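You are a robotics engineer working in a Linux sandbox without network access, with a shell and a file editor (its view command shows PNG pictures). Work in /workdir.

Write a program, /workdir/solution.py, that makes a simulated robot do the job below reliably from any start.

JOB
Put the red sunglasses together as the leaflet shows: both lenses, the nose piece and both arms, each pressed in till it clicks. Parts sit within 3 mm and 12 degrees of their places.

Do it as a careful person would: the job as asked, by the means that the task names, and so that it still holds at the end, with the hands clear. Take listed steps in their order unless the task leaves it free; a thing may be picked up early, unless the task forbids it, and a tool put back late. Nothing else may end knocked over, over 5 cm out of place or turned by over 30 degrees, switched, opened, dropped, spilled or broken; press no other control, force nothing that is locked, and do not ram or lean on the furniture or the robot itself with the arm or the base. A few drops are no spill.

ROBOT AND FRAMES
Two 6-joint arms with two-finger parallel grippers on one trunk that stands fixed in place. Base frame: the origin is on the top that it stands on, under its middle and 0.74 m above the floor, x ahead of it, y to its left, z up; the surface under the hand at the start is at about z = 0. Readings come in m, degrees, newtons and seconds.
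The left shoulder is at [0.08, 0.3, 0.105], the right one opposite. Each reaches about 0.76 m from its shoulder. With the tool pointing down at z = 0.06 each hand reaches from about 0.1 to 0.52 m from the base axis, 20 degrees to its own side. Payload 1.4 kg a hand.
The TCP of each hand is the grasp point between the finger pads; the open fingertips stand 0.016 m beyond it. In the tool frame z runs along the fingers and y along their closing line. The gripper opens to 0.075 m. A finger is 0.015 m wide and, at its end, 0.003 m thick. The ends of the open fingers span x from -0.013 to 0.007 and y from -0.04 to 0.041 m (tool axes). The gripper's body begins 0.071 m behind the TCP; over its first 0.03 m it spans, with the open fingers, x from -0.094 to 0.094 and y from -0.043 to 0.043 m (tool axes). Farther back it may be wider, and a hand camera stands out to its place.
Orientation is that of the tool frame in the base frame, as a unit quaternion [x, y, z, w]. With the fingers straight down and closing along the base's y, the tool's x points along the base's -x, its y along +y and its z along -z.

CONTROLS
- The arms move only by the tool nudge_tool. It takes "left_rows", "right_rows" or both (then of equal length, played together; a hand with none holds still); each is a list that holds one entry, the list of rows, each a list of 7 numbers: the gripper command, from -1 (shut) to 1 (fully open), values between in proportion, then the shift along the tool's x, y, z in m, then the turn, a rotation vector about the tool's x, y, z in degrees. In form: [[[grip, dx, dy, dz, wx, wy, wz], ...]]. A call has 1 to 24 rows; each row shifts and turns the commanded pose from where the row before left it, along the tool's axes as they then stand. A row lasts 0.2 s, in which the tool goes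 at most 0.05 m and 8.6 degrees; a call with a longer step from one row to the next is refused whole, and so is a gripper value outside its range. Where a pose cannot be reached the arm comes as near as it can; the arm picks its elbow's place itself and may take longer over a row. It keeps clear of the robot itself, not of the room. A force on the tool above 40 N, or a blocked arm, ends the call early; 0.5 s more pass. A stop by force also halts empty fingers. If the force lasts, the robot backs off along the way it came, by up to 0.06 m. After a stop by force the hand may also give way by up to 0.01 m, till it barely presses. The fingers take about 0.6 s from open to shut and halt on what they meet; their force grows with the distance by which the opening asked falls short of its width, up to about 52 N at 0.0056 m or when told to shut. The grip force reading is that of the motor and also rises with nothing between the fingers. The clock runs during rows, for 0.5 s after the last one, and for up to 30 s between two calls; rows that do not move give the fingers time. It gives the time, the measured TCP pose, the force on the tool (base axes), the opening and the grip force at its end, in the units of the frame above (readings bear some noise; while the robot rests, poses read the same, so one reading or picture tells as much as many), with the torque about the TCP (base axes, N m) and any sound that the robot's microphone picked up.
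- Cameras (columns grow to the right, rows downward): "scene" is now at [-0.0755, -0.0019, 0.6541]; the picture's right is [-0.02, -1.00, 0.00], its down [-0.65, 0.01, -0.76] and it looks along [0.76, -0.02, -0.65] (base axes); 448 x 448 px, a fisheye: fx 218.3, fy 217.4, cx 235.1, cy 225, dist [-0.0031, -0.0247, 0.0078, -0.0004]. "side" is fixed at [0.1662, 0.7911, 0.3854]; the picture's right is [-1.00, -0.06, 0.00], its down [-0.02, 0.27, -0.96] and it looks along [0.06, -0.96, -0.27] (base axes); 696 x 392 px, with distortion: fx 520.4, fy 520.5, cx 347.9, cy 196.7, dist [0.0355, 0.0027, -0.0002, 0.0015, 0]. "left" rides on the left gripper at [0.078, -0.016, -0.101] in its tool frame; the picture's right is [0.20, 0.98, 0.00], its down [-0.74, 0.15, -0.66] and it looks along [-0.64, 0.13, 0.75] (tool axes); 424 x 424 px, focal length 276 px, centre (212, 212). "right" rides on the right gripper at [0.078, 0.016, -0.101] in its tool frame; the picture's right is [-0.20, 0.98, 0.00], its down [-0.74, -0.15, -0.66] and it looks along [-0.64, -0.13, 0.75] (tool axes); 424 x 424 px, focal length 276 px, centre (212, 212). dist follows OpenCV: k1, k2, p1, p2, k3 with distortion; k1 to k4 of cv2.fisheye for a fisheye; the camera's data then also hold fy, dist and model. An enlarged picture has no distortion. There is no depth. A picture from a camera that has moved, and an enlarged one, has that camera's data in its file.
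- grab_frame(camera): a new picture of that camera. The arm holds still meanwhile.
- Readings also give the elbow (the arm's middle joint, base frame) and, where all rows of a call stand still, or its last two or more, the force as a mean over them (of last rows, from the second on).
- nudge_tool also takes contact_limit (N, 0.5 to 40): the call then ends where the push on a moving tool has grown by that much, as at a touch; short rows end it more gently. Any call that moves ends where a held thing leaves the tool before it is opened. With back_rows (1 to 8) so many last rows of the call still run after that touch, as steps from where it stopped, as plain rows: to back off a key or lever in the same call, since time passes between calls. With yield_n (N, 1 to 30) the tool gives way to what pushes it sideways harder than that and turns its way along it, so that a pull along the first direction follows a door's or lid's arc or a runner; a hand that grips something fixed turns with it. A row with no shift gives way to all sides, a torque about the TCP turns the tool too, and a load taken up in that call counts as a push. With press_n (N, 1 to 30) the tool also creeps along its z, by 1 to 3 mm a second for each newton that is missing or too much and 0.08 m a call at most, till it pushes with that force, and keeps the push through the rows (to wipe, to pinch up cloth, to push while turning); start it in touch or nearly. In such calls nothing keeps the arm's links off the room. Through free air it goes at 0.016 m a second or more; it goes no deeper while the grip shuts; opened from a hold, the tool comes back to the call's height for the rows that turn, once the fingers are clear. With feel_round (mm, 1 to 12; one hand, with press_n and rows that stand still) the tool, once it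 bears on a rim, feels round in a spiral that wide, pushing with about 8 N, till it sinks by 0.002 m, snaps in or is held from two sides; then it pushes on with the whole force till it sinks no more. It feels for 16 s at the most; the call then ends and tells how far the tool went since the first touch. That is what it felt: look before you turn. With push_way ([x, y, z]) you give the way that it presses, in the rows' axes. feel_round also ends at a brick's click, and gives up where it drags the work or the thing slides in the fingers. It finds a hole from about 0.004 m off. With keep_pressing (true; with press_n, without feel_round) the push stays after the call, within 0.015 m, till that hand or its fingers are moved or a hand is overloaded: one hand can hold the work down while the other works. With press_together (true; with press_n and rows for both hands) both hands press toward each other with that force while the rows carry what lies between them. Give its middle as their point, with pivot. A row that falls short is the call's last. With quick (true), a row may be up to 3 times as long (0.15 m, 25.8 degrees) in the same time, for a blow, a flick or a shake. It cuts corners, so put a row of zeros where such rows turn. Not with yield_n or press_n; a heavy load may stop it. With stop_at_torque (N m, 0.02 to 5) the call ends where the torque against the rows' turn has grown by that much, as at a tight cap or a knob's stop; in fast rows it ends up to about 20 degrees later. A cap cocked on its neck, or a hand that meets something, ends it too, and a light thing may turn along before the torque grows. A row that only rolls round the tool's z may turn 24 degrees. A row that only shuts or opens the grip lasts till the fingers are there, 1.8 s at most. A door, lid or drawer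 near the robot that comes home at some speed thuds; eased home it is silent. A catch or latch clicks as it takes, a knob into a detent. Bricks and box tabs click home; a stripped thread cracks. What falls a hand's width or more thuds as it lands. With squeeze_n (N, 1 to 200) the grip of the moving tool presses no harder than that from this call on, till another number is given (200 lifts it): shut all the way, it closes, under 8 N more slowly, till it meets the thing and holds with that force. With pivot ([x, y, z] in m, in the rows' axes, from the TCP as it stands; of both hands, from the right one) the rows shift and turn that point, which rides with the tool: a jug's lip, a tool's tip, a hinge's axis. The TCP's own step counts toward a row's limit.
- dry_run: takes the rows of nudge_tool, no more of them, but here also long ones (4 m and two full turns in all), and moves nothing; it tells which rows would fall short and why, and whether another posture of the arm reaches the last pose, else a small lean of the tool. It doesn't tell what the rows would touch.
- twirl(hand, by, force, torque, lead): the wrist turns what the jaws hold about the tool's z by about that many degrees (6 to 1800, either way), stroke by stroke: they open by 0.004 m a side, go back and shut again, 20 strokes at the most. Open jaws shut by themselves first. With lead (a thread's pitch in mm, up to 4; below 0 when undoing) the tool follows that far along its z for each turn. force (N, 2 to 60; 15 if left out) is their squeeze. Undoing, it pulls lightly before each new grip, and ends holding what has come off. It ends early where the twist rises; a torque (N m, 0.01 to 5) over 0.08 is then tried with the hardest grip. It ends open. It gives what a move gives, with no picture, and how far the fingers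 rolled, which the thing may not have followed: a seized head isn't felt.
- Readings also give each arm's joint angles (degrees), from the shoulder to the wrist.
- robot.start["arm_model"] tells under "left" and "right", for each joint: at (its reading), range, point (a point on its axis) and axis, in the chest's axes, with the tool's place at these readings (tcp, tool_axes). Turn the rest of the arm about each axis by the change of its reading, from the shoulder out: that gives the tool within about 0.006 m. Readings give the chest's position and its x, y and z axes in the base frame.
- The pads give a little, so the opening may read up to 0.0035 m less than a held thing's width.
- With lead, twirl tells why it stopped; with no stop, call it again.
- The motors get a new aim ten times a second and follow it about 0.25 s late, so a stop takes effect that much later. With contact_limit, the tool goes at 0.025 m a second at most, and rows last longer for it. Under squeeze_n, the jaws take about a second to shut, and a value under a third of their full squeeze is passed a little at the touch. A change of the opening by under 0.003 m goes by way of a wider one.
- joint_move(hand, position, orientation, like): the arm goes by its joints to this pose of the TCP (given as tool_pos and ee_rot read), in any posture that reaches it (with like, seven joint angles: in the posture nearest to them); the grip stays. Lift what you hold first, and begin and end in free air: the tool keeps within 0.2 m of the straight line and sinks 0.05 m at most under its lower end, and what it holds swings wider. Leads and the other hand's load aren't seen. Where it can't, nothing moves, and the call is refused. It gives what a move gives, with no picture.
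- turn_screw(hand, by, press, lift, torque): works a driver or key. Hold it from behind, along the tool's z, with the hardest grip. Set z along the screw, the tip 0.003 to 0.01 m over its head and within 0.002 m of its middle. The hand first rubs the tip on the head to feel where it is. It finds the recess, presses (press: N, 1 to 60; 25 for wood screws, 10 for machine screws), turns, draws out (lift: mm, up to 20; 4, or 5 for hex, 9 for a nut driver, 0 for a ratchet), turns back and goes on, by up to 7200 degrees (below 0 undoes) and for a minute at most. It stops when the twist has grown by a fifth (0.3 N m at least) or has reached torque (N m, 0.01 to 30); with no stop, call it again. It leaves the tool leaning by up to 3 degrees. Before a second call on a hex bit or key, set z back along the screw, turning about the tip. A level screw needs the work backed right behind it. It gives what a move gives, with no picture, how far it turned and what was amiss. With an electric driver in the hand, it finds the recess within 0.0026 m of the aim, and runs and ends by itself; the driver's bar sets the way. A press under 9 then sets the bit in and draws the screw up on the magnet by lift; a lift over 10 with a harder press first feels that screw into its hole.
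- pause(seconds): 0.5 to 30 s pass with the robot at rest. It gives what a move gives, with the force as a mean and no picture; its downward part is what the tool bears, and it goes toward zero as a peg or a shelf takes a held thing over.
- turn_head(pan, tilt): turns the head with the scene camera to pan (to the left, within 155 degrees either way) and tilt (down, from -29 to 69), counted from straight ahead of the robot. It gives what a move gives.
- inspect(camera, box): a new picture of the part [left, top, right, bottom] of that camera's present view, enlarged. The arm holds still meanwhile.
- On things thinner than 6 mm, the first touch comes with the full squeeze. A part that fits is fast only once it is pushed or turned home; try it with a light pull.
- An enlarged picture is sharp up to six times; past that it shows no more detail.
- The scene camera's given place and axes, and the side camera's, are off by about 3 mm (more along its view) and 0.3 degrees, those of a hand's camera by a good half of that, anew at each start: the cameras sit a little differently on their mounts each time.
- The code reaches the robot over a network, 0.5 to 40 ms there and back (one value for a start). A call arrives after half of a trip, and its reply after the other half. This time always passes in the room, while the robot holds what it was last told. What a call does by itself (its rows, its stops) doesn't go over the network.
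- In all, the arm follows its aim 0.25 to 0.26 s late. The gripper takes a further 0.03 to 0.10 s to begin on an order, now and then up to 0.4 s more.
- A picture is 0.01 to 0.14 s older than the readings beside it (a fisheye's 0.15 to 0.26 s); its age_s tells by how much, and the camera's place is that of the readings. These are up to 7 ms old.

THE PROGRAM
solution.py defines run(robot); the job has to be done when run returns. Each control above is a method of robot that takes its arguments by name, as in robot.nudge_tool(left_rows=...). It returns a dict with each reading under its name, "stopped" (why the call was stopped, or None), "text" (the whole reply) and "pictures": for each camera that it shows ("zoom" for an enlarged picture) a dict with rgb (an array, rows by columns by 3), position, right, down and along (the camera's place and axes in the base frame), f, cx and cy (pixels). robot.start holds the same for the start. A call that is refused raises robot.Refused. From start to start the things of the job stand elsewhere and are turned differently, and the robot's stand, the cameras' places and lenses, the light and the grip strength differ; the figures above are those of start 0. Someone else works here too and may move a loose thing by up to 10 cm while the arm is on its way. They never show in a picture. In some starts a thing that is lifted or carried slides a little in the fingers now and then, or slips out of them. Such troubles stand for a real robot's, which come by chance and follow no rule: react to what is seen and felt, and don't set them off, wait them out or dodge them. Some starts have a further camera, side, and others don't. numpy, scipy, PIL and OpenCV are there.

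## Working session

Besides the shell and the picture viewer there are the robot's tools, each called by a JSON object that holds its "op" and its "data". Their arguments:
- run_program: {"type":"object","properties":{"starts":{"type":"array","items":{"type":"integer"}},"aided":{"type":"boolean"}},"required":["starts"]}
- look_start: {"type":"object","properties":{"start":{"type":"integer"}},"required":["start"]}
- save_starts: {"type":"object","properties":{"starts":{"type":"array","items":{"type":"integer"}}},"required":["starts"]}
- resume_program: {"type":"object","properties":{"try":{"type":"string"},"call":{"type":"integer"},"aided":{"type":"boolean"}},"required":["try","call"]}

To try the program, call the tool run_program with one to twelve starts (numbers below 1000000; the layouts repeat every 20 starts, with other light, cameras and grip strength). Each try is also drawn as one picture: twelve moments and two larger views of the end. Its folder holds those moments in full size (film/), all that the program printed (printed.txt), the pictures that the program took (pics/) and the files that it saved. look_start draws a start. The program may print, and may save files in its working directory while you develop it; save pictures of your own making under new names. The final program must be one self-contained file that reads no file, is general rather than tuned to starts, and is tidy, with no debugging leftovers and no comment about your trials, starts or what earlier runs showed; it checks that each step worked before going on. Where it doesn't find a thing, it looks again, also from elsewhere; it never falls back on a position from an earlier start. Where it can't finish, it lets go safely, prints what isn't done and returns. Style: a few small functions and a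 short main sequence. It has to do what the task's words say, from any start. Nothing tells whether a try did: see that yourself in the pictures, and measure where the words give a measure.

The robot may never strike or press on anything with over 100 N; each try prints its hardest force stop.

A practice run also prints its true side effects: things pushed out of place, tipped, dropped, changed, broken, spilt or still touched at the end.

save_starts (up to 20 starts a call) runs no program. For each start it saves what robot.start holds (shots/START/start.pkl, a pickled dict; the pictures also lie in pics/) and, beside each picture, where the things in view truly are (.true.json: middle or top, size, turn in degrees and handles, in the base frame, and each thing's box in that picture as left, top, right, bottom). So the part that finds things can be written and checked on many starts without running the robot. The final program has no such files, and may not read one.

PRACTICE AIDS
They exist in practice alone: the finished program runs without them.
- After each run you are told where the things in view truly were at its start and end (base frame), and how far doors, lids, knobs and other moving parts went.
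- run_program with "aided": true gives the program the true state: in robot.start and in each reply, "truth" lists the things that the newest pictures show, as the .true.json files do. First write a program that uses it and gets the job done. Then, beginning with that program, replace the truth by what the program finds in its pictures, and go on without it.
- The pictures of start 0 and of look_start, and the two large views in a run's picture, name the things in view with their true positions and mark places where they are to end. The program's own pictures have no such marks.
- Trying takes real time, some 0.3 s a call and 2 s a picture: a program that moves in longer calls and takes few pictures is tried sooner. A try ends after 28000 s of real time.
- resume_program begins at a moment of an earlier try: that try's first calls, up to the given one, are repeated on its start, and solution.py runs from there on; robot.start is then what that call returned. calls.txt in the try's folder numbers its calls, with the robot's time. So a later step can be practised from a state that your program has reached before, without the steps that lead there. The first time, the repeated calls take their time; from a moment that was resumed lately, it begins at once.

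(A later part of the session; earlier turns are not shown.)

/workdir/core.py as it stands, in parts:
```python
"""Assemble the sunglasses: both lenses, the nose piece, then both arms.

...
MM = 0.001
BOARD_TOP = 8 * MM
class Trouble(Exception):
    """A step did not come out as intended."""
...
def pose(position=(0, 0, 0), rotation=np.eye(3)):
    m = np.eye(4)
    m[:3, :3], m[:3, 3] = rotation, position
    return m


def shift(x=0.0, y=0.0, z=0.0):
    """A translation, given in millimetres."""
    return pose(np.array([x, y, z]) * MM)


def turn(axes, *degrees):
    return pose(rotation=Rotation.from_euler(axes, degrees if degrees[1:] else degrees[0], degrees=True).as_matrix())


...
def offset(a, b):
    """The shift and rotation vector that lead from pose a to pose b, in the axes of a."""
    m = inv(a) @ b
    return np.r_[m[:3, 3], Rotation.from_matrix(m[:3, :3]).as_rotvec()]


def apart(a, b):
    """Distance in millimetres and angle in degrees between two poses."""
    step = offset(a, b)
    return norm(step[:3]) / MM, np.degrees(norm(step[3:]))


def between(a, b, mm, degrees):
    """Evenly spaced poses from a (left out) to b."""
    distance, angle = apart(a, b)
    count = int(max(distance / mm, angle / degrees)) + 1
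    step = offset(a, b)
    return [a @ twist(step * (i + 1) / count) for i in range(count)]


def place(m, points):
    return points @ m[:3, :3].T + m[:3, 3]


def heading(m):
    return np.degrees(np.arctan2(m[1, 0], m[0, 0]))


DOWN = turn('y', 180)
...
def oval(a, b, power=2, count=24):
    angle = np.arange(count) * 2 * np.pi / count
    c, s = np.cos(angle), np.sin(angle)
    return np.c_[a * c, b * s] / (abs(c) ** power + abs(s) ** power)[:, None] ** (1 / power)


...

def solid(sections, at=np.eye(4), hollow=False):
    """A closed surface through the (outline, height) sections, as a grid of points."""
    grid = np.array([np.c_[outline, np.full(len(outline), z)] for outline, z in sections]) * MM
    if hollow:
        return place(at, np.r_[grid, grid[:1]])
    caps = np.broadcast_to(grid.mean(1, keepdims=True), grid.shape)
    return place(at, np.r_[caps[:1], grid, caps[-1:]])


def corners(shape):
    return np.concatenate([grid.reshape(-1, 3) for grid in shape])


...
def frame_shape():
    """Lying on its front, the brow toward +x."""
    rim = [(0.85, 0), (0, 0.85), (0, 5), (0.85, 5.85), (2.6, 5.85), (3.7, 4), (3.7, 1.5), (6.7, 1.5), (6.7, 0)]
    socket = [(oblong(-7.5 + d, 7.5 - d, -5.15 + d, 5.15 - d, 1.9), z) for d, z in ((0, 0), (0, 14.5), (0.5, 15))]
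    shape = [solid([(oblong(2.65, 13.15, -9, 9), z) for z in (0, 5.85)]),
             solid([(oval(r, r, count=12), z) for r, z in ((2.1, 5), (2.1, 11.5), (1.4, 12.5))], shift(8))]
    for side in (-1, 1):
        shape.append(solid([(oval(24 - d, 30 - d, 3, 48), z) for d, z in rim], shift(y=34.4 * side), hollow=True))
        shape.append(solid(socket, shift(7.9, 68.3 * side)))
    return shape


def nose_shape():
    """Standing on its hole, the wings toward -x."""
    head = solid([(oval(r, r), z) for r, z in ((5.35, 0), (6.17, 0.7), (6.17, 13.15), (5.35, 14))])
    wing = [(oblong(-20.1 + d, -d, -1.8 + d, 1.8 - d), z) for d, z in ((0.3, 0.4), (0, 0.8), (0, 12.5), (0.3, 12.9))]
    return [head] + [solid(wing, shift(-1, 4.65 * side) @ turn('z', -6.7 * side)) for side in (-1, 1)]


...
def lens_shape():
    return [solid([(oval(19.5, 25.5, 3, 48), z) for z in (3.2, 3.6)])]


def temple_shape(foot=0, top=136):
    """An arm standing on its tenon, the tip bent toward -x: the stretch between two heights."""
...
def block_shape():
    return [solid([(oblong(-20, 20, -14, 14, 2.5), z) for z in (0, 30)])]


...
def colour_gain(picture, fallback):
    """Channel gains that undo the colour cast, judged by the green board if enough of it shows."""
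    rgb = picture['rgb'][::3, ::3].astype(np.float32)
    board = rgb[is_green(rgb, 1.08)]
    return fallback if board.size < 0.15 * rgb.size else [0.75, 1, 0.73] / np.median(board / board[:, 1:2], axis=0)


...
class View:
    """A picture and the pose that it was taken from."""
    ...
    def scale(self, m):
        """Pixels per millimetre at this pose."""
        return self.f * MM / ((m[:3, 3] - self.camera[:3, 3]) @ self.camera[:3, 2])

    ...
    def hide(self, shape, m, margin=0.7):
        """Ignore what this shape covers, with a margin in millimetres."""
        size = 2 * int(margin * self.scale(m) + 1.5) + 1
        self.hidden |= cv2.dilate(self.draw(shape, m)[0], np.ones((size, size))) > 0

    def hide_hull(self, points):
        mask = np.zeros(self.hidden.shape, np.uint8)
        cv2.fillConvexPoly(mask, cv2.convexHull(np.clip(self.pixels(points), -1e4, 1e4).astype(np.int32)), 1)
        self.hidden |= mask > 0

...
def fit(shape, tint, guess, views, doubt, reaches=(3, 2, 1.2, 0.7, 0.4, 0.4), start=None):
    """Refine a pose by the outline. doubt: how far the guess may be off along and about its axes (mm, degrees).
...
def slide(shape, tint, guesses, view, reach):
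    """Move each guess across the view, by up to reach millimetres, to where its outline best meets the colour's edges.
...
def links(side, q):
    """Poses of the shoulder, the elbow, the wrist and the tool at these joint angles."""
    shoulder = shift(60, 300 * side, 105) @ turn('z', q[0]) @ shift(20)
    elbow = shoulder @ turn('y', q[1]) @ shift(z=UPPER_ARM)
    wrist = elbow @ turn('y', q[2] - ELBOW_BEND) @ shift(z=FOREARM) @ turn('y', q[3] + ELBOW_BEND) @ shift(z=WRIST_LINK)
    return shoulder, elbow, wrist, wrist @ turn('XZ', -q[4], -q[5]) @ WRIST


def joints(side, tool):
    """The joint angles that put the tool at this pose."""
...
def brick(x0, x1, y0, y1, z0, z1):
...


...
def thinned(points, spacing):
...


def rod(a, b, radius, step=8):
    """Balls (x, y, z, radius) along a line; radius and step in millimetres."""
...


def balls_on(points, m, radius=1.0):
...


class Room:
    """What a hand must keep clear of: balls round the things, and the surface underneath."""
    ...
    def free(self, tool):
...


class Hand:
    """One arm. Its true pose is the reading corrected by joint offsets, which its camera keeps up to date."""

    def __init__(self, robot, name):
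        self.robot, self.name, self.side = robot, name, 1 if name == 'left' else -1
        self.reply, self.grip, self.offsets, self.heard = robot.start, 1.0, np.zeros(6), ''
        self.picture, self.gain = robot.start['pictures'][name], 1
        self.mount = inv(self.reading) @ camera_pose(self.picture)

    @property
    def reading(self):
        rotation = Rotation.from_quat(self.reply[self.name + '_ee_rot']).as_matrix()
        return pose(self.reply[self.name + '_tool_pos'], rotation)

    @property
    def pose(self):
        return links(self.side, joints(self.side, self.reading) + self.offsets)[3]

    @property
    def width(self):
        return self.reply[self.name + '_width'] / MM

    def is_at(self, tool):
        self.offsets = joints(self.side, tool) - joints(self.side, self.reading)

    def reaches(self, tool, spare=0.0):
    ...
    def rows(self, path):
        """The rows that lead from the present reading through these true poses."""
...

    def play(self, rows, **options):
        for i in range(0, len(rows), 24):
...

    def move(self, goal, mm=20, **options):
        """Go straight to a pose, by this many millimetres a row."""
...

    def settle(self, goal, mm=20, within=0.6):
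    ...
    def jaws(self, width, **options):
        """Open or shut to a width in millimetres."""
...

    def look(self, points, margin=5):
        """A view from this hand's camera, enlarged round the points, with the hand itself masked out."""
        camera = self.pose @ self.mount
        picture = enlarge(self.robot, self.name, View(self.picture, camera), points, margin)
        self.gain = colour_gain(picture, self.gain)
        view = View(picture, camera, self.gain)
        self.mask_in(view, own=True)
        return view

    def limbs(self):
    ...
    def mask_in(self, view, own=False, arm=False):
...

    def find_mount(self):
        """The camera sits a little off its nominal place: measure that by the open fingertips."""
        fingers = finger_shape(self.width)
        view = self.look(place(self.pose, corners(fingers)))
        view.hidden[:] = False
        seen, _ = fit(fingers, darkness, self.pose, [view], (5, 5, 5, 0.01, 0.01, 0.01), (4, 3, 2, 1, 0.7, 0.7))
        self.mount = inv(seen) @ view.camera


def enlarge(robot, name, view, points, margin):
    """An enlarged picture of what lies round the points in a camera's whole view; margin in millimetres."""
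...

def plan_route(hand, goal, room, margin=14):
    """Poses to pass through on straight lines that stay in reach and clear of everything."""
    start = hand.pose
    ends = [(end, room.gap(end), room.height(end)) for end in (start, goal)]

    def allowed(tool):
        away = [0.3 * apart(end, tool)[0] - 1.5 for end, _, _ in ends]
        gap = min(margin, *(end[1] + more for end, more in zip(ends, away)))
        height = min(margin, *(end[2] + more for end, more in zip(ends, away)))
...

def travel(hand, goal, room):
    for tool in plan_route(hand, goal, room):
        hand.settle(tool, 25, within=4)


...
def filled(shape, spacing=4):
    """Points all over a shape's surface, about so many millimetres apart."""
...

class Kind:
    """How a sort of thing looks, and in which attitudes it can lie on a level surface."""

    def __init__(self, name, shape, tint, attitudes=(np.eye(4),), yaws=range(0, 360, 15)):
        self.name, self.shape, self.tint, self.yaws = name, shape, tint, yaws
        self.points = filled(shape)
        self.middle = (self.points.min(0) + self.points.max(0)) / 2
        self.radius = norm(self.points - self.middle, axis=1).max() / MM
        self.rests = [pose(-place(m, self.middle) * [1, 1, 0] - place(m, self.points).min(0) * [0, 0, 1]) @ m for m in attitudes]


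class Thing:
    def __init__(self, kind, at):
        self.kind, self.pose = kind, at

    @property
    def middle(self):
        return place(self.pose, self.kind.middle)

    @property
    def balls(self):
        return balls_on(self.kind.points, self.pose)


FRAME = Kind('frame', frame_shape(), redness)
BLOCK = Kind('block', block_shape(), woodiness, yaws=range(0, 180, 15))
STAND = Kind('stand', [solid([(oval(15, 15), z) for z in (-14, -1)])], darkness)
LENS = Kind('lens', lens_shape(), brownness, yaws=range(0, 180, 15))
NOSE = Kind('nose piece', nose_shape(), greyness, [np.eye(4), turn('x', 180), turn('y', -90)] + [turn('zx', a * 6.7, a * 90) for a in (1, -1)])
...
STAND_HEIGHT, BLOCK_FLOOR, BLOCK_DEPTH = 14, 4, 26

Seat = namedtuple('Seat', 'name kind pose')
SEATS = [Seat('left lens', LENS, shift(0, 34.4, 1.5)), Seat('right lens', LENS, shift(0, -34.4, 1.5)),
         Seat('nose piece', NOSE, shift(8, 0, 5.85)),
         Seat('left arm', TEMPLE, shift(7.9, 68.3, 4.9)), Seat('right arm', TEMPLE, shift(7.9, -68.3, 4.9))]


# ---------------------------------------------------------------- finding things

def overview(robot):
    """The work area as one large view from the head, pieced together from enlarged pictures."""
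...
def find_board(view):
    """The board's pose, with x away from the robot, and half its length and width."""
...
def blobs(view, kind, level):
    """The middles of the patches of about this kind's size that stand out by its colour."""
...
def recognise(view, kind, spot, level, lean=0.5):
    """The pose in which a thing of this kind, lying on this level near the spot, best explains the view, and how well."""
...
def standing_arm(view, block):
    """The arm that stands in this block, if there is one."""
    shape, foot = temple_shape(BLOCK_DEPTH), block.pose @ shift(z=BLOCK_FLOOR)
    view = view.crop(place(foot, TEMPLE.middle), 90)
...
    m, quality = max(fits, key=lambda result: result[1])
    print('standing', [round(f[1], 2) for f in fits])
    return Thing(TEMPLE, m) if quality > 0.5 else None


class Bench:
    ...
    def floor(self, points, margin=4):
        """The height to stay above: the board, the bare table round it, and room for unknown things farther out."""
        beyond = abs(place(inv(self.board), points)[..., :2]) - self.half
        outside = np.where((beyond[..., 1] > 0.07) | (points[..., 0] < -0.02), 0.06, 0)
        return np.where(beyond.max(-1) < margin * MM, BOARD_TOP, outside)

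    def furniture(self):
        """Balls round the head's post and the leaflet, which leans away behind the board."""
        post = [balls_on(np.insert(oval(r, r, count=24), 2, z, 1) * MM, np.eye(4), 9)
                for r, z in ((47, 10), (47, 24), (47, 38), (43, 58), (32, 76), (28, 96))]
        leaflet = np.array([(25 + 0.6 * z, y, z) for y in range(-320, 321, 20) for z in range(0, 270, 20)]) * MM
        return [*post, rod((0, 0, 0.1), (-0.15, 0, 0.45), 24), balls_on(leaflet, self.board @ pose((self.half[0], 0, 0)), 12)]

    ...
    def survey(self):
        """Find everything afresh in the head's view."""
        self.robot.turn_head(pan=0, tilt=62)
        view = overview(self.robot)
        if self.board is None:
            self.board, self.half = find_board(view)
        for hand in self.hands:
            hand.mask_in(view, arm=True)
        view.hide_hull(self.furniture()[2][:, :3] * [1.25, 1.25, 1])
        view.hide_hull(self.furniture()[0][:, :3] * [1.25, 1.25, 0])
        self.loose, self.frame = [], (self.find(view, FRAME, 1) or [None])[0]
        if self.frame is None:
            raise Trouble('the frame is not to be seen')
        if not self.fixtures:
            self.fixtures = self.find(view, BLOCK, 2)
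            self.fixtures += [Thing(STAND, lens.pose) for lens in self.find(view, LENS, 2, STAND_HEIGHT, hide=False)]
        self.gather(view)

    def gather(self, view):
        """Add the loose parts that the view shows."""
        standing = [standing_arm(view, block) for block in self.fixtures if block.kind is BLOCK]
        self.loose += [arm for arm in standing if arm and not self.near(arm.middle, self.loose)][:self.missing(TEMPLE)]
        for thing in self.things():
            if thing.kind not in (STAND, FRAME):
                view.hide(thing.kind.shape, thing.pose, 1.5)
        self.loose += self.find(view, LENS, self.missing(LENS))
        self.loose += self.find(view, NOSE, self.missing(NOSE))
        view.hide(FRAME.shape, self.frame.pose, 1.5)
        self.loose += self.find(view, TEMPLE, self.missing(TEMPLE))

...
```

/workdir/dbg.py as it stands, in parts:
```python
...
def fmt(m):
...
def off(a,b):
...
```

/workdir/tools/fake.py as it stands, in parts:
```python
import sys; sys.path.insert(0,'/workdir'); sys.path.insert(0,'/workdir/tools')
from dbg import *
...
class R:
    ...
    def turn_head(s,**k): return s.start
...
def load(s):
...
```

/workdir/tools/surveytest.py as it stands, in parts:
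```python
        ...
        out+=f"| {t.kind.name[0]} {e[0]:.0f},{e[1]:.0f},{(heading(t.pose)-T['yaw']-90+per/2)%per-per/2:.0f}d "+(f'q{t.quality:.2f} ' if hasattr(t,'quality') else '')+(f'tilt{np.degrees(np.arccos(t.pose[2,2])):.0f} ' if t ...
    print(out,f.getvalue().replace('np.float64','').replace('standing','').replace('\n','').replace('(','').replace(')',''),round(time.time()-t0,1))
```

```bash
cd /workdir; cp -r src src_old; python - <<'E'
def edit(p,*pairs):
    s=open(p).read()
    for a,b in pairs:
        assert a in s,(p,a); s=s.replace(a,b)
    open(p,'w').write(s)
edit('src/b_shapes.py',
("def solid(sections, at=np.eye(4), hollow=False):","def solid(sections, at=np.eye(4)):"),
("    if hollow:\n        return place(at, np.r_[grid, grid[:1]])\n",""),
('''"""Lying on its front, the brow toward +x."""
    rim = [(0.85, 0), (0, 0.85), (0, 5), (0.85, 5.85), (2.6, 5.85), (3.7, 4), (3.7, 1.5), (6.7, 1.5), (6.7, 0)]''','''"""Lying on its front, the brow toward +x; the rims count as filled."""
    rim = [(0.85, 0), (0, 0.85), (0, 5), (0.85, 5.85)]'''),
(", shift(y=34.4 * side), hollow=True))",", shift(y=34.4 * side)))"))
edit('src/e_hand.py',
("        self.picture, self.gain = robot.start['pictures'][name], 1\n","        self.picture, self.gain, self.load = robot.start['pictures'][name], 1, None\n        self.home = joints(self.side, self.reading)\n"),
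('''    def look(self, points, margin=5):
        """A view from this hand's camera, enlarged round the points, with the hand itself masked out."""
        camera = self.pose @ self.mount
        picture = enlarge(self.robot, self.name, View(self.picture, camera), points, margin)
        self.gain = colour_gain(picture, self.gain)
        view = View(picture, camera, self.gain)
        self.mask_in(view, own=True)
        return view
''','''    def press(self, force):
        """Creep straight down till the push reaches this force."""
        self.play([[self.grip, 0, 0, 0, 0, 0, 0]] * 8, press_n=force, push_way=(-self.pose[2, :3]).tolist())

    def look(self, points, margin=5):
        """A picture from this hand's camera, enlarged round the points."""
        picture = enlarge(self.robot, self.name, View(self.picture, self.camera), points, margin)
        self.gain = colour_gain(picture, self.gain)
        return picture
'''),
('''    def is_at(self, tool):
        self.offsets = joints(self.side, tool) - joints(self.side, self.reading)
''','''    @property
    def camera(self):
        return self.pose @ self.mount

    def correct(self, error):
        """Take it that the hand truly is where this transform would move it."""
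        self.offsets = joints(self.side, error @ self.pose) - joints(self.side, self.reading)
'''),
('''        view = self.look(place(self.pose, corners(fingers)))
        view.hidden[:] = False
''','''        view = View(self.look(place(self.pose, corners(fingers))), self.camera)
'''))
edit('src/f_route.py',
("def plan_route(hand, goal, room, margin=14):","def plan_route(hand, goal, room, margin):"),
('''def travel(hand, goal, room):
    for tool in plan_route(hand, goal, room):''','''def travel(hand, goal, room, margin=14):
    for tool in plan_route(hand, goal, room, margin):'''))
s=open('src/g_things.py').read()
s=s[:s.index('class Kind')]+'''class Kind:
    """How a sort of thing looks, and in which attitudes it can lie on a level surface."""

    def __init__(self, name, shape, tint, attitudes=(np.eye(4),), yaws=range(0, 360, 15)):
        self.name, self.shape, self.tint, self.yaws = name, shape, tint, yaws
        self.points = filled(shape)
        self.middle = (self.points.min(0) + self.points.max(0)) / 2
        self.radius = norm(self.points - self.middle, axis=1).max() / MM
        self.rests = [pose(-place(m, self.middle) * [1, 1, 0] - place(m, self.points).min(0) * [0, 0, 1]) @ m for m in attitudes]


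class Thing:
    """A thing at a pose. lean: by how many degrees its tilt is in doubt; shape: as much of it as shows."""

    def __init__(self, kind, at, lean=1.0, shape=None):
        self.kind, self.pose, self.lean, self.shape = kind, at, lean, shape or kind.shape

    @property
    def middle(self):
        return place(self.pose, self.kind.middle)

    @property
    def points(self):
        return place(self.pose, self.kind.points)

    @property
    def balls(self):
        return balls_on(self.kind.points, self.pose)


FRAME = Kind('frame', frame_shape(), redness)
BLOCK = Kind('block', block_shape(), woodiness, yaws=range(0, 180, 15))
STAND = Kind('stand', [solid([(oval(15, 15), z) for z in (-14, -1)])], darkness)
LENS = Kind('lens', lens_shape(), brownness, yaws=range(0, 180, 15))
NOSE = Kind('nose piece', nose_shape(), greyness, [np.eye(4), turn('x', 180), turn('y', -90)] + [turn('zx', a * 6.7, a * 90) for a in (1, -1)])
TEMPLE = Kind('arm', temple_shape(), red_or_black, [turn('x', 90), turn('x', -90)], range(0, 360, 6))
STAND_HEIGHT, BLOCK_FLOOR, BLOCK_DEPTH = 14, 4, 26

# entry: how far above its seat a part first meets the frame, in millimetres
Seat = namedtuple('Seat', 'name kind pose entry')
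SEATS = [Seat('left lens', LENS, shift(0, 34.4, 1.5), 4.4), Seat('right lens', LENS, shift(0, -34.4, 1.5), 4.4),
         Seat('nose piece', NOSE, shift(8, 0, 5.85), 6.65),
         Seat('left arm', TEMPLE, shift(7.9, 68.3, 4.9), 10.1), Seat('right arm', TEMPLE, shift(7.9, -68.3, 4.9), 10.1)]


class Grip:
    """A way to hold a part: the tool's pose in the part's frame, the widths held and opened to, the squeeze and a price."""

    def __init__(self, tips, width, opening, squeeze, price=0.0, tilt=0):
        raised = shift(z=-7.5 * abs(np.sin(np.radians(tilt))))
        self.pose = tips @ DOWN @ raised @ turn('y', tilt) @ shift(z=-16)
        self.width, self.opening, self.squeeze, self.price = width, opening, squeeze, price + abs(tilt) / 3


GRIPS = {LENS: [Grip(shift(z=0.3) @ turn('z', yaw), 38.2, 54, 20) for yaw in (90, -90)],
         NOSE: [Grip(shift(z=4) @ turn('z', yaw), 12.8, opening, 30, (32 - opening) / 2, tilt)
                for yaw in (0, 180) for tilt in (0, 15, -15, 28, -28) for opening in (32, 23)],
         TEMPLE: [Grip(shift(-3, 0, 68) @ turn('z', yaw), 4.6, 60, 40, yaw / 20) for yaw in (0, 180)]}
'''
open('src/g_things.py','w').write(s)
edit('src/h_survey.py',
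('''fits = [fit(shape, TEMPLE.tint, foot @ turn('z', yaw), [view], (1, 1, 0.2, 3, 3, 1), (6, 4, 2, 1.5)) for yaw in (0, 180)]''',
 '''fits = [fit(shape, TEMPLE.tint, foot @ turn('z', yaw), [view], (1, 1, 0.2, 2, 2, 1), (6, 4, 2.5, 2.5)) for yaw in (0, 180)]'''),
("    print('standing', [round(f[1], 2) for f in fits])\n",""),
("Thing(TEMPLE, m) if quality > 0.5 else None","Thing(TEMPLE, m, 2, shape) if quality > 0.65 else None"))
E
cat > src/i_bench.py <<'E'


class Bench:
    """What is known of the work area: the board, the frame, the loose parts and the seats that they belong in."""

    def __init__(self, robot):
        self.robot, self.hands = robot, [Hand(robot, 'left'), Hand(robot, 'right')]
        self.board = self.half = self.frame = None
        self.fixtures, self.loose, self.hints, self.seated, self.empty = [], [], [], [], list(SEATS)

    def things(self):
        """Everything that rests on the bench."""
        return [self.frame] * (self.frame is not None) + self.seated + self.fixtures + self.loose

    def other(self, hand):
        return self.hands[hand is self.hands[0]]

    def floor(self, points, margin=4):
        """The height to stay above: the board, the bare table round it, and room for unknown things farther out."""
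        beyond = abs(place(inv(self.board), points)[..., :2]) - self.half
        outside = np.where((beyond[..., 1] > 0.07) | (points[..., 0] < -0.02), 0.06, 0)
        return np.where(beyond.max(-1) < margin * MM, BOARD_TOP, outside)

    def furniture(self):
        """Balls round the head's post and the leaflet, which leans away behind the board."""
        post = [balls_on(np.insert(oval(r, r, count=24), 2, z, 1) * MM, np.eye(4), 9)
                for r, z in ((47, 10), (47, 24), (47, 38), (43, 58), (32, 76), (28, 96))]
        leaflet = np.array([(25 + 0.6 * z, y, z) for y in range(-320, 321, 20) for z in range(0, 270, 20)]) * MM
        return [*post, rod((0, 0, 0.1), (-0.15, 0, 0.45), 24), balls_on(leaflet, self.board @ pose((self.half[0], 0, 0)), 12)]

    def room(self, hand, width=None, skip=()):
        """The room round a hand as it is now or, given a width, round the empty hand with the other one gone."""
        balls = self.furniture() + [thing.balls for thing in self.things() if thing not in skip]
        if width is not None:
            return Room(hand.side, width, np.concatenate(balls), self.floor)
        other = self.other(hand)
        balls += [other.balls()] + ([carried(other).balls] if other.load else [])
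        return Room(hand.side, hand.width, np.concatenate(balls), self.floor, hand.load and hand.load.points)

    def view(self, hand, picture, target=None):
        """A hand's picture, with the hands and whatever may be confused with the target masked out."""
        view = View(picture, hand.camera, hand.gain)
        for each in self.hands:
            each.mask_in(view, own=each is hand)
        loads = [carried(each) for each in self.hands if each.load and each.load is not target]
        for thing in self.things() + loads if target else []:
            nearer = thing.kind in (BLOCK, TEMPLE) and view.scale(pose(thing.middle)) > view.scale(pose(target.middle))
            alike = {thing.kind, target.kind} <= {FRAME, TEMPLE}
            if thing is not target and view.scale(pose(thing.middle)) > 0 and (nearer or alike or target.kind is FRAME):
                view.hide(thing.shape, thing.pose, 1.0)
        return view

    def survey(self):
        """Find everything afresh in the head's view."""
        self.robot.turn_head(pan=0, tilt=62)
        view = overview(self.robot)
        if self.board is None:
            self.board, self.half = find_board(view)
        for hand in self.hands:
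            hand.mask_in(view, arm=True)
        view.hide_hull(self.furniture()[2][:, :3] * [1.25, 1.25, 1])
        view.hide_hull(self.furniture()[0][:, :3] * [1.25, 1.25, 0])
        frames = self.find(view, FRAME, 1, enough=0.55)
        if not frames:
            raise Trouble('the frame is not to be seen')
        for thing in self.seated:
            thing.pose = frames[0].pose @ inv(self.frame.pose) @ thing.pose
        self.frame, self.loose, self.hints = frames[0], [], []
        if not self.fixtures:
            self.fixtures = self.find(view, BLOCK, 2)
            self.fixtures += [Thing(STAND, lens.pose) for lens in self.find(view, LENS, 2, STAND_HEIGHT)]
        self.gather(view)

    def gather(self, view):
        """Add the loose parts that the view shows."""
        standing = [standing_arm(view, block) for block in self.fixtures if block.kind is BLOCK]
        self.loose += [arm for arm in standing if arm and not near(arm.middle, self.loose)][:self.missing(TEMPLE)]
        for kind in (LENS, NOSE, TEMPLE):
            for thing in self.things():
                if thing.kind is not STAND and (thing.kind is not FRAME or kind is TEMPLE):
                    view.hide(thing.shape, thing.pose, 1.5)
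            self.loose += self.find(view, kind, self.missing(kind))

    def missing(self, kind):
        known = self.loose + [hand.load for hand in self.hands if hand.load]
        return sum(seat.kind is kind for seat in self.empty) - sum(thing.kind is kind for thing in known)

    def find(self, view, kind, count, raised=0, enough=0.75):
        """Up to so many things of this kind, the most convincing first. Doubtful places are kept as hints."""
        results, stands = [], [thing for thing in self.fixtures if thing.kind is STAND and kind is LENS]
        for spot in blobs(view, kind, BOARD_TOP + kind.rests[0][2, 3] + 8 * MM) if count > 0 else []:
            level = float(self.floor(spot, 0)) + (STAND_HEIGHT if near(spot, stands) else raised) * MM
            lean = 15 if self.floor(spot, kind.radius) != self.floor(spot, -kind.radius) else 0.5
            if level < 0.05 and place(inv(self.board), spot)[0] < self.half[0] + 15 * MM:
                m, quality = recognise(view, kind, spot, level, lean)
                results += [(quality, Thing(kind, m, max(lean, 1)))] if quality > 0.4 else []
        found = []
        for quality, thing in sorted(results, key=lambda result: -result[0]):
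            if len(found) < count and not near(thing.middle, found, 20):
                (found if quality > enough else self.hints).append(thing)
        return found


def near(point, things, mm=12):
    return [thing for thing in things if norm((thing.middle - point)[:2]) < mm * MM]


def carried(hand):
    """The hand's load, at its pose in the base frame."""
    return Thing(hand.load.kind, hand.pose @ hand.load.pose)
E
cat > src/j_plan.py <<'E'


# ---------------------------------------------------------------- planning

LIFT = {LENS: 22, NOSE: 22, TEMPLE: 37}
Plan = namedtuple('Plan', 'thing hand grip stop')


def ways(bench, kind, at, skip):
    """The hands and grips that can take or leave a part at this pose, each with a mark for its clearance."""
    marks = {}
    for hand, opening in itertools.product(bench.hands, {grip.opening for grip in GRIPS[kind]}):
        room = bench.room(hand, opening, skip)
        for grip in (grip for grip in GRIPS[kind] if grip.opening == opening):
            tools = [shift(z=LIFT[kind] * share) @ at @ grip.pose for share in (0, 0.5, 1)]
            if room.height(tools[0]) > -1 and all(hand.reaches(tool, 3) for tool in tools):
                gap = min(map(room.gap, tools))
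                if gap > 2:
                    marks[hand, grip] = -60 / min(gap, 20) - 30 * norm(at[:2, 3] - [0.06, 0.3 * hand.side])
    return marks


def free_spots(bench, thing):
    """Poses in which to set a part down, on a clear patch of the board to either side of the frame."""
    others = np.concatenate([other.points for other in bench.things() if other is not thing])[::5, :2]

    def appeal(spot):
        return min(norm(others - spot[:2, 3], axis=1).min() / MM, thing.kind.radius + 50) - 0.15 * apart(spot, bench.frame.pose)[0]

    patches = [max((bench.board @ shift(x, y * side) for x in range(-120, 121, 20) for y in range(20, 241, 20)), key=appeal)
               for side in (1, -1)]
    return [patch @ turn('z', yaw) @ rest for rest in thing.kind.rests for patch in patches for yaw in range(0, 360, 30)]


def plan(bench, seat):
    """Which part to take for a seat and how; stop is where to set it down first, if no one grip will do."""
    kind, goal = seat.kind, bench.frame.pose @ seat.pose
    low = [bench.frame] + [thing for thing in bench.seated if thing.kind is not TEMPLE]
    onward = {way: (mark, None) for way, mark in ways(bench, kind, goal, low).items()}
    things = sorted((thing for thing in bench.loose if thing.kind is kind), key=lambda thing: norm(thing.middle - goal[:3, 3]))
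    for thing in things:
        poses = [thing.pose, thing.pose @ turn('z', 180)] if kind is LENS else [thing.pose]
        takes, stops = [(at, way, mark) for at in poses for way, mark in ways(bench, kind, at, [thing]).items()], None
        for _ in range(4 if takes else 0):
            options = [(mark + onward[way][0] - way[1].price, at, way) for at, way, mark in takes if way in onward]
            if options:
                _, thing.pose, way = max(options, key=lambda option: option[0])
                return Plan(thing, *way, onward[way][1])
            stops = stops or [(spot, ways(bench, kind, spot, [thing])) for spot in free_spots(bench, thing)]
            onward = farther_back(onward, stops)
    raise Trouble(f'no way to take the {seat.name}')


def farther_back(onward, stops):
    """Add the grips that lead on to the seat by one more stop on the board."""
    more = {}
    for spot, marks in stops:
        rest = [marks[way] + onward[way][0] - way[1].price for way in marks if way in onward]
        for way, mark in marks.items() if rest else []:
            if way not in more or mark + max(rest) > more[way][0]:
                more[way] = mark + max(rest), spot
    return {**more, **onward}


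def viewpoints(bench, hand, points, margin, across=None):
    """Poses that give the hand's camera the points in plain sight, the best first; across: a camera to differ from."""
    room, target, options = bench.room(hand), points.mean(0), []
    balls = room.balls[(room.balls[:, 2] > target[2] + 8 * MM) & (norm(room.balls[:, None, :3] - points, axis=2).min(1) > 6 * MM)]
    line = -hand.mount[:3, 3] / norm(hand.mount[:3, 3])
    for bearing, tilt, distance in itertools.product(range(0, 360, 15), (-25, -10, 10), (80, 130, 190, 260)):
        tool = pose(target) @ turn('yz', tilt, bearing) @ DOWN @ shift(*-distance * line)
        if hand.reaches(tool, 5) and room.free(tool) > margin:
            eye = (tool @ hand.mount)[:3, 3]
            mark = in_sight(eye, points, balls) - distance / 1500 - apart(hand.pose, tool)[0] / 2000
            if across is not None:
                mark += norm(np.cross(eye - target, across - target)) / norm(eye - target) / norm(across - target)
            options.append((mark, tool))
    return [tool for _, tool in sorted(options, key=lambda option: -option[0])]


def in_sight(eye, points, balls):
    """The share of the points that no ball hides from the eye."""
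    rays, towards = points - eye, balls[:, :3] - eye
    along = np.clip(towards @ rays.T / (rays ** 2).sum(1), 0, 1)
    misses = norm(towards[:, None] - along[..., None] * rays, axis=2) - balls[:, 3:]
    return np.mean(misses.min(0, initial=1) > 2 * MM)
E
cat > src/k_work.py <<'E'


# ---------------------------------------------------------------- looking with the hands

def go_and_watch(bench, hand, points, margin=18, across=None):
    for tool in viewpoints(bench, hand, thinned(points, 12), margin, across)[:4]:
        try:
            route = plan_route(hand, tool, bench.room(hand), margin)
        except Trouble:
            continue
        return follow(hand, route)
    raise Trouble(f'no place for the {hand.name} hand to look from')


def sight_frame(bench, hand, reach, also=np.empty((0, 3))):
    """Correct a hand's pose by the frame, which may show up to reach millimetres off. Returns the picture."""
    frame = bench.frame
    picture = hand.look(np.r_[frame.points, also], reach)
    for reach in sorted({reach, 4}, reverse=True):
        view = bench.view(hand, picture, frame)
        start = slide(frame.shape, redness, [frame.pose], view, reach)[0]
        seen, quality = fit(frame.shape, redness, frame.pose, [view], (reach, reach, reach, 2, 2, 3), (5, 3, 2, 1.2, 0.7, 0.5), start)
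        if quality < 0.55:
            raise Trouble('the frame is not where it was')
        hand.correct(frame.pose @ inv(seen))
    return picture


def sight_thing(bench, hand, thing, reach):
    """Correct a hand's position by a thing that shows up to reach millimetres off, and the thing's attitude."""
    view = bench.view(hand, hand.look(thing.points, reach + 3), thing)
    start = slide(thing.shape, thing.kind.tint, [thing.pose], view, reach)[0]
    seen, quality = fit(thing.shape, thing.kind.tint, thing.pose, [view], (reach, reach, reach, thing.lean, thing.lean, 8), start=start)
    if quality < 0.55:
        raise Trouble(f'the {thing.kind.name} is not where it was')
    error = pose(thing.middle - place(seen, thing.kind.middle))
    hand.correct(error)
    thing.pose = error @ seen


def sight_load(bench, hand, reach):
    """Measure with both cameras where the hand's load is in relation to the frame."""
    kind, watcher = hand.load.kind, bench.other(hand)
    pictures = [sight_frame(bench, each, reach, lower_part(carried(hand))) for each in (hand, watcher)]
    views = [bench.view(each, picture, hand.load) for each, picture in zip((hand, watcher), pictures)]
    guess = carried(hand).pose
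    seen, quality = fit(kind.shape, kind.tint, guess, views, (1, 1, 1, 1, 1, 1), (2, 1.5, 1, 0.7, 0.5, 0.5))
    if quality < 0.75 or reach > 4:
        start = guess
        for view in views * 2:
            start = slide(kind.shape, kind.tint, [start], view, 6)[0]
        wide = fit(kind.shape, kind.tint, guess, views, (4, 4, 4, 4, 4, 4), (4, 3, 2, 1.5, 1, 0.7, 0.5, 0.5), start)
        seen, quality = max((seen, quality), wide, key=lambda result: result[1])
    if quality < 0.5:
        raise Trouble(f'the {kind.name} is not to be seen in the hand')
    hand.load.pose = inv(hand.pose) @ seen
    return seen


def lower_part(thing):
    points = thing.points
    return points[points[:, 2] < points[:, 2].min() + 55 * MM]


def search(bench, kind):
    """Look with the hands for a part that the head does not see: at doubtful places first, then all over the board."""
    patches = [thing.middle for thing in bench.hints if thing.kind is kind][:3]
    patches += [place(bench.board, np.array([x, y, 0]) * MM) for y in (0, 130, -130, 260, -260) for x in (80, -60, -200)]
    for patch in patches:
        if any(thing.kind is kind for thing in bench.loose):
            return
        hand = bench.hands[int(patch[1] < 0)]
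        park(bench, bench.other(hand))
        points = patch + brick(-15, 15, -15, 15, 0, 0)
        try:
            go_and_watch(bench, hand, points)
            sight_thing(bench, hand, min(near(patch, [thing for thing in bench.fixtures if thing.kind is BLOCK], 80), key=id), 12)
        except (Trouble, ValueError):
            pass
        bench.gather(bench.view(hand, hand.look(points, 70)))
    raise Trouble(f'no {kind.name} is to be seen')


# ---------------------------------------------------------------- the steps

def park(bench, hand):
    travel(hand, links(hand.side, hand.home + hand.offsets)[3], bench.room(hand))
    if not hand.load and hand.grip < 1:
        hand.jaws(75)


def take(bench, thing, hand, grip):
    """Pick a part up and lift it clear."""
    kind = thing.kind
    park(bench, bench.other(hand))
    hand.jaws(grip.opening)
    travel(hand, shift(z=25) @ thing.pose @ grip.pose, bench.room(hand))
    for height, reach in ((14, 14), (5, 4), (0, 3), (0, 3)):
        sight_thing(bench, hand, thing, reach)
        hand.settle(shift(z=height) @ thing.pose @ grip.pose, 5)
    hand.jaws(0, squeeze_n=grip.squeeze)
    if abs(hand.width - grip.width) > 2.5:
        raise Trouble(f'the {kind.name} was not caught')
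    bench.loose.remove(thing)
    hand.load, hand.hold = Thing(kind, inv(hand.pose) @ thing.pose), grip
    hand.settle(shift(z=LIFT[kind]) @ hand.pose, 4, within=3)


def let_go(hand):
    """Open the jaws and rise from the part. Returns the part."""
    thing, hand.load = carried(hand), None
    hand.jaws(hand.hold.width + 9)
    hand.settle(shift(z=22) @ hand.pose, 5, within=3)
    hand.jaws(hand.hold.opening)
    return thing


def set_down(bench, hand, spot):
    travel(hand, shift(z=16) @ spot @ inv(hand.load.pose), bench.room(hand))
    hand.press(3)
    hand.correct(shift(z=(spot[2, 3] - carried(hand).pose[2, 3]) / MM))
    bench.loose.append(let_go(hand))


def come_down(hand, tool):
    """Go to a nearby pose from above, and always from the same side, so that the joints' play is taken up alike."""
    sideways = np.cross([0, 0, 1], tool[:3, 3] - [0.06, 0.3 * hand.side, 0])
    path = [shift(*sideways / norm(sideways) * aside) @ shift(z=up) @ tool for aside, up in ((0, 5), (4, 8), (2, 6), (0, 4), (0, 2), (0, 0))]
    if not hand.play(hand.rows(between(hand.pose, path[0], 5, 3) + path[1:])):
        raise Trouble(f'the {hand.name} hand was stopped')


def line_up(bench, hand, goal):
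    """Bring the load to a pose, to within about half a millimetre sideways."""
    for attempt in range(12):
        come_down(hand, goal @ inv(hand.load.pose))
        seen = sight_load(bench, hand, 4)
        error = offset(goal, seen)[:3] / MM
        if norm(error[:2]) < 0.4 + 0.05 * attempt and abs(error[2]) < 1.2 and apart(goal, seen)[1] < 2:
            return
    raise Trouble(f'the {hand.load.kind.name} could not be lined up')


def clicks(hand, force):
    hand.press(force)
    return 'snap' in hand.heard or 'click' in hand.heard


def plug_in(bench, hand, seat):
    """Press a nose piece or an arm home while holding it."""
    goal = bench.frame.pose @ seat.pose
    for _ in range(4):
        line_up(bench, hand, shift(z=seat.entry + 1.5) @ goal)
        hand.move(shift(z=-4) @ hand.pose, 1.01)
        for force in (5, 8, 12, 16):
            if clicks(hand, force):
                return let_go(hand)
            if offset(goal, sight_load(bench, hand, 4))[2] / MM > seat.entry - 2:
                break
        hand.move(shift(z=seat.entry + 4) @ goal @ inv(hand.load.pose), 3)
    raise Trouble(f'the {seat.name} does not go in')


def lay_in(bench, hand, seat):
    """Lay a lens in its rim, then press it home with the shut fingers."""
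    goal = bench.frame.pose @ seat.pose
    line_up(bench, hand, shift(z=seat.entry + 1.5) @ goal)
    hand.move(shift(z=-1.5) @ hand.pose, 1)
    above = goal @ shift(z=10) @ hand.hold.pose
    let_go(hand)
    hand.jaws(0)
    hand.settle(above, 5)
    if not any(clicks(hand, force) for force in (5, 8, 12)):
        raise Trouble(f'the {seat.name} does not go in')
    hand.settle(shift(z=25) @ hand.pose, 5, within=3)
    hand.jaws(75)


def fetch(bench, seat):
    """Get a part for this seat into a hand, in a grip that lets it be fitted. Returns the hand."""
    for _ in range(5):
        search(bench, seat.kind)
        thing, hand, grip, stop = plan(bench, seat)
        take(bench, thing, hand, grip)
        if stop is None:
            return hand
        set_down(bench, hand, stop)
    raise Trouble(f'the {seat.name} could not be turned round')


def fit_part(bench, seat):
    hand = next((hand for hand in bench.hands if hand.load), None) or fetch(bench, seat)
    goal = bench.frame.pose @ seat.pose
    travel(hand, shift(z=seat.entry + 16) @ goal @ inv(hand.load.pose), bench.room(hand))
    sight_frame(bench, hand, 22)
    go_and_watch(bench, bench.other(hand), lower_part(Thing(seat.kind, shift(z=seat.entry) @ goal)), across=hand.camera[:3, 3])
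    sight_load(bench, hand, 15)
    hand.heard = ''
    (lay_in if seat.kind is LENS else plug_in)(bench, hand, seat)
    bench.seated.append(Thing(seat.kind, goal))
    bench.empty.remove(seat)


def get_bearings(bench):
    """Find everything, and let each hand learn by the frame where it truly is."""
    bench.survey()
    for hand in bench.hands:
        hand.find_mount()
        go_and_watch(bench, hand, bench.frame.points, 30)
        sight_frame(bench, hand, 40)


def back_off(bench):
    """After a mishap, rise from the work and clear the head's view."""
    for hand in bench.hands:
        if hand.load and abs(hand.width - hand.hold.width) > 3:
            hand.load = None
        if not hand.load and hand.grip == -1:
            hand.jaws(hand.width + 9)
        if bench.room(hand).free(hand.pose) < 12:
            hand.move(shift(z=22) @ hand.pose, 5)
    for hand in bench.hands:
        park(bench, hand)


def run(robot):
    bench = Bench(robot)
    get_bearings(bench)
    for _ in range(8):
        try:
            while bench.empty:
                fit_part(bench, bench.empty[0])
            break
        except Trouble as trouble:
            print(f'Trying again: {trouble}.')
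            back_off(bench)
            bench.survey()
    back_off(bench)
    print('Not fitted: ' + ', '.join(seat.name for seat in bench.empty) if bench.empty else 'All five parts have clicked in.')
E
python - <<'E'
def edit(p,*pairs):
    s=open(p).read()
    for a,b in pairs:
        assert a in s,(p,a); s=s.replace(a,b)
    open(p,'w').write(s)
edit('/workdir/src/f_route.py',('''def travel(hand, goal, room, margin=14):
    for tool in plan_route(hand, goal, room, margin):
        hand.settle(tool, 25, within=4)''','''def follow(hand, route):
    for tool in route:
        hand.settle(tool, 25, within=4)


def travel(hand, goal, room):
    if max(apart(hand.pose, goal)) > 4:
        follow(hand, plan_route(hand, goal, room, 14))'''))
edit('/workdir/src/e_hand.py',("self.picture, self.gain, self.load = robot.start['pictures'][name], 1, None","self.picture, self.gain, self.load, self.hold = robot.start['pictures'][name], 1, None, None"))
edit('/workdir/src/i_bench.py',("""        loads = [carried(each) for each in self.hands if each.load and each.load is not target]
        for thing in self.things() + loads if target else []:
""","""        loads = [carried(each) for each in self.hands if each.load and each.load is not target]
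        target = next((carried(each) for each in self.hands if target and each.load is target), target)
        for thing in self.things() + loads if target else []:
"""))
E
sh tools/build.sh
cat > tools/plantest.py <<'E'
import sys; sys.path.insert(0,'/workdir/tools')
from fake import *
import core
for s in map(int,sys.argv[1:]):
    d=load(s); b=Bench(R(d)); b.survey(); t0=time.time(); out=f'{s}: '
    if b.missing(NOSE):
        T=[t for t in d['truth'] if t['name']=='nose piece'][0]; b.loose.append(Thing(NOSE,pose([*T['centre'][:2],.008])@turn('z',T['yaw']+90)@shift(7.6))); out+=f'(hint {[np.round(h.middle*1000) for h in b.hints]}) '
    out+=f'{len(b.loose)} '
    for h in b.hands: out+=f'v{len(viewpoints(b,h,thinned(b.frame.points,12),30))} '
    for seat in SEATS:
        try: p=plan(b,seat)
        except Trouble as e: out+=f'| {e} '; continue
        g=b.room(p.hand,p.grip.opening,[p.thing]).gap(p.thing.pose@p.grip.pose)
        out+=f"| {p.hand.name[0]} g{GRIPS[seat.kind].index(p.grip)} gap{g:.0f} "+('' if p.stop is None else f'STOP {np.round(p.stop[:2,3]*1000)} {heading(p.stop):.0f} ')
        b.loose.remove(p.thing); b.seated.append(Thing(seat.kind,b.frame.pose@seat.pose))
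    print(out,round(time.time()-t0,1),flush=True)
E
(python tools/plantest.py 0 1 2 3 4 5 6 7 8 9 > view/p1.txt 2>&1 &  python tools/plantest.py 10 11 12 13 14 15 16 17 18 19 > view/p2.txt 2>&1; wait); cat view/p1.txt view/p2.txt
```

```text
0: 5 v24 v31 | l g1 gap11 | r g0 gap11 | l g18 gap7 STOP [319. -53.] 150 | l g0 gap41 | r g0 gap41  15.5
1: 5 v37 v42 | l g1 gap11 | r g0 gap11 | r g10 gap22 STOP [385. -53.] -60 | l g0 gap41 | r g0 gap41  10.7
2: 4 v36 v37 | l g1 gap11 | r g0 gap11 | r g2 gap11 | r g0 gap40 | no way to take the right arm  2.0
3: 5 v43 v31 | l g1 gap11 | r g0 gap11 | l g3 gap7 | l g0 gap41 | no way to take the right arm  2.2
4: 5 v42 v30 | l g1 gap11 | r g0 gap11 | r g4 gap31 | l g0 gap41 | no way to take the right arm  3.0
5: 5 v37 v36 | l g1 gap11 | r g0 gap11 | l g0 gap40 | l g0 gap41 | r g0 gap41  2.3
6: 5 v35 v38 | l g1 gap11 | r g0 gap11 | l g0 gap13 | l g0 gap41 | r g0 gap40  3.2
7: 5 v40 v37 | l g1 gap11 | r g0 gap11 | r g0 gap28 | l g0 gap41 | no way to take the right arm  2.9
8: 5 v27 v24 | l g1 gap11 | r g0 gap11 | l g0 gap31 | l g0 gap41 | r g0 gap40  2.4
9: (hint [array([337., 192.,  18.]), array([ 63., 381.,  10.])]) 5 v27 v29 | l g1 gap11 | r g0 gap11 | l g3 gap6 | l g0 gap41 | r g0 gap41  1.5
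10: 5 v40 v38 | l g1 gap11 | r g0 gap10 | no way to take the nose piece | l g0 gap41 | no way to take the right arm  2.6
11: 5 v34 v40 | l g1 gap11 | r g0 gap11 | no way to take the nose piece | l g0 gap41 | r g0 gap40  3.6
12: 5 v30 v41 | l g1 gap11 | r g0 gap11 | r g0 gap27 | no way to take the left arm | r g0 gap40  3.7
13: 5 v37 v39 | l g1 gap11 | r g0 gap11 | l g0 gap45 | l g0 gap41 | r g0 gap40  3.2
14: 5 v33 v40 | l g1 gap11 | r g0 gap11 | l g0 gap8 | l g0 gap41 | r g0 gap40  2.6
15: 5 v41 v37 | l g1 gap11 | r g0 gap11 | l g0 gap11 | l g0 gap41 | no way to take the right arm  3.5
16: 5 v26 v24 | l g1 gap11 | r g0 gap11 | l g6 gap6 STOP [312.  -7.] -150 | l g0 gap41 | r g0 gap41  9.7
17: 5 v30 v38 | l g1 gap11 | r g0 gap11 | r g8 gap7 | no way to take the left arm | r g0 gap40  2.7
18: 5 v34 v40 | l g1 gap11 | r g0 gap11 | l g16 gap5 | l g0 gap41 | r g0 gap41  3.5
19: 5 v32 v39 | l g1 gap11 | r g0 gap11 | l g0 gap37 | l g0 gap41 | r g0 gap40  3.9
```

```bash
cd /workdir; cat > tools/t.py <<'E'
import sys; sys.path.insert(0,'/workdir/tools')
from fake import *
for fx,fy in ((224,70),(274,70),(274,20),(274,-80)):
    F=shift(fx,fy,8)
    for tilt in (0,-12,12,-25,25):
        g=Grip(shift(-3,0,68),4.6,60,40,0,tilt)
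        print(fx,fy,tilt,[joints(-1,shift(z=u)@F@m@g.pose).round(0) for m,u in ((shift(80,-140,4),37),(shift(7.9,-68.3,4.9),26))])
for s in (10,11):
    d=load(s); b=Bench(R(d)); b.survey(); n=[t for t in b.loose if t.kind is NOSE][0]; print(s,fmt(n.pose),off(b.frame.pose,n.pose))
    for h in b.hands:
        for k,g in enumerate(GRIPS[NOSE]):
            room=b.room(h,g.opening,[n]); tools=[shift(z=u)@n.pose@g.pose for u in (0,11,22)]
            if g.opening==23: print(h.name,k,[bool(h.reaches(t,3)) for t in tools],round(room.height(tools[0]),1),[round(room.gap(t),1) for t in tools])
E
python tools/t.py | sed 's/np.float64//g'
```

```text
224 70 0 [array([ 39.,  21.,  78.,  81.,   0., -39.]), array([ 55.,  22.,  79.,  79.,  -0., -55.])]
224 70 -12 [array([ 43.,  12.,  89.,  71.,  -8., -43.]), array([ 60.,  15.,  87.,  72., -10., -60.])]
224 70 12 [array([ 36.,  31.,  65.,  93.,   7., -35.]), array([ 50.,  29.,  71.,  88.,   9., -50.])]
224 70 -25 [array([ 49.,   3., 100.,  60., -18., -46.]), array([ 67.,   9.,  94.,  66., -23., -64.])]
224 70 25 [array([ 33.,  44.,  50., 107.,  13., -30.]), array([ 47.,  39.,  61.,  98.,  18., -44.])]
274 70 0 [array([ 35.,  31.,  63.,  86.,   0., -35.]), array([ 49.,  29.,  68.,  83.,   0., -49.])]
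274 70 -12 [array([ 38.,  20.,  78.,  73.,  -7., -37.]), array([ 53.,  21.,  79.,  73., -10., -53.])]
274 70 12 [array([ 32.,  45.,  42., 103.,   6., -31.]), array([ 45.,  39.,  55.,  94.,   8., -45.])]
274 70 -25 [array([ 42.,  10.,  92.,  59., -17., -39.]), array([ 59.,  14.,  89.,  64., -21., -57.])]
274 70 25 [array([ 29.,  64.,   0., 138.,  12., -27.]), array([ 42.,  53.,  36., 110.,  16., -39.])]
274 20 0 [array([ 28.,  24.,  73.,  83.,   0., -28.]), array([ 44.,  20.,  81.,  79.,   0., -44.])]
274 20 -12 [array([ 31.,  13.,  87.,  70.,  -6., -31.]), array([ 48.,  12.,  91.,  70.,  -9., -48.])]
274 20 12 [array([ 26.,  37.,  57.,  97.,   5., -25.]), array([ 40.,  30.,  70.,  89.,   8., -39.])]
274 20 -25 [array([ 35.,   3., 100.,  56., -14., -33.]), array([ 54.,   4., 100.,  60., -20., -52.])]
274 20 25 [array([ 24.,  54.,  32., 117.,  10., -22.]), array([ 37.,  41.,  57., 102.,  15., -34.])]
274 -80 0 [array([ 13.,  16.,  85.,  80.,   0., -13.]), array([ 30.,   7.,  98.,  75.,   0., -30.])]
274 -80 -12 [array([ 15.,   4.,  97.,  67.,  -3., -15.]), array([ 34.,  -3., 107.,  66.,  -7., -34.])]
274 -80 12 [array([ 12.,  28.,  71.,  93.,   3., -12.]), array([ 27.,  17.,  88.,  85.,   5., -26.])]
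274 -80 -25 [array([ 18.,  -8., 111.,  53.,  -7., -16.]), array([ 40., -13., 117.,  57., -16., -37.])]
274 -80 25 [array([ 11.,  42.,  55., 108.,   5., -10.]), array([ 24.,  28.,  78.,  96.,  10., -22.])]
10 [ 291.5 -158.     8. ] [   0.    -0.  -179.1] [  14.2  -173.87    0.03] [   0.    -0.1 -179.3]
left 1 [True, False, False] 4.0 [(0.9), (3.2), (6.9)]
left 3 [True, True, True] 3.9 [(-2.8), (-2.5), (6.3)]
left 5 [False, False, False] 3.9 [(6.6), (3.9), (2.5)]
left 7 [True, True, True] 3.8 [(-3.6), (6.0), (16.2)]
left 9 [False, False, False] 3.8 [(-5.7), (-8.4), (-12.3)]
left 11 [False, False, False] 4.0 [(-13.9), (-13.6), (-13.3)]
left 13 [False, False, False] 3.9 [(-14.2), (-13.9), (-13.6)]
left 15 [True, False, False] 3.9 [(-12.6), (-12.8), (-12.7)]
left 17 [False, False, False] 3.8 [(-14.3), (-14.1), (-13.8)]
left 19 [True, True, True] 3.8 [(0.1), (0.4), (-3.8)]
right 1 [False, False, False] 4.0 [(4.7), (11.7), (18.8)]
right 3 [False, False, False] 3.9 [(0.0), (8.9), (17.9)]
right 5 [False, False, False] 3.9 [(7.3), (3.9), (2.5)]
right 7 [False, False, False] 3.8 [(-3.6), (6.0), (16.2)]
right 9 [False, False, False] 3.8 [(-5.7), (-8.4), (-12.3)]
right 11 [True, True, True] 4.0 [(-13.9), (-13.6), (-13.3)]
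right 13 [True, True, True] 3.9 [(-14.2), (-13.9), (-13.6)]
right 15 [True, True, True] 3.9 [(-12.6), (-12.8), (-12.7)]
right 17 [True, False, False] 3.8 [(-14.3), (-14.1), (-13.8)]
right 19 [True, True, True] 3.8 [(0.1), (0.4), (-3.8)]
11 [155.2 -67.    0.2] [   8.9   -1.6 -104.8] [-117.9   -35.45   -8.04] [   4.9   -9.3 -104.1]
left 1 [True, True, True] -2.3 [(49.8), (55.9), (60.4)]
left 3 [True, True, True] -2.0 [(51.7), (57.4), (62.5)]
left 5 [True, True, True] -2.4 [(49.7), (55.5), (60.4)]
left 7 [False, False, False] -2.1 [(50.7), (49.0), (50.6)]
left 9 [True, True, True] -2.5 [(45.7), (51.1), (56.5)]
left 11 [False, False, False] -2.3 [(49.8), (55.9), (60.4)]
left 13 [False, False, False] -2.4 [(22.2), (33.0), (43.9)]
left 15 [False, False, False] -2.0 [(54.6), (59.5), (62.5)]
left 17 [False, False, False] -2.5 [(15.1), (9.9), (8.5)]
left 19 [False, False, False] -2.1 [(54.8), (56.2), (62.0)]
right 1 [False, False, False] -2.3 [(49.8), (55.9), (60.4)]
right 3 [False, False, False] -2.0 [(51.7), (57.4), (62.5)]
right 5 [False, False, False] -2.4 [(49.7), (55.5), (60.4)]
right 7 [False, False, False] -2.1 [(50.7), (49.0), (50.6)]
right 9 [False, False, False] -2.5 [(45.7), (51.1), (54.7)]
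right 11 [True, True, True] -2.3 [(49.8), (55.9), (60.4)]
right 13 [True, True, True] -2.4 [(22.2), (33.0), (43.9)]
right 15 [True, True, True] -2.0 [(54.6), (59.5), (62.5)]
right 17 [True, False, False] -2.5 [(15.1), (9.9), (8.5)]
right 19 [True, True, True] -2.1 [(54.8), (56.2), (62.0)]
```

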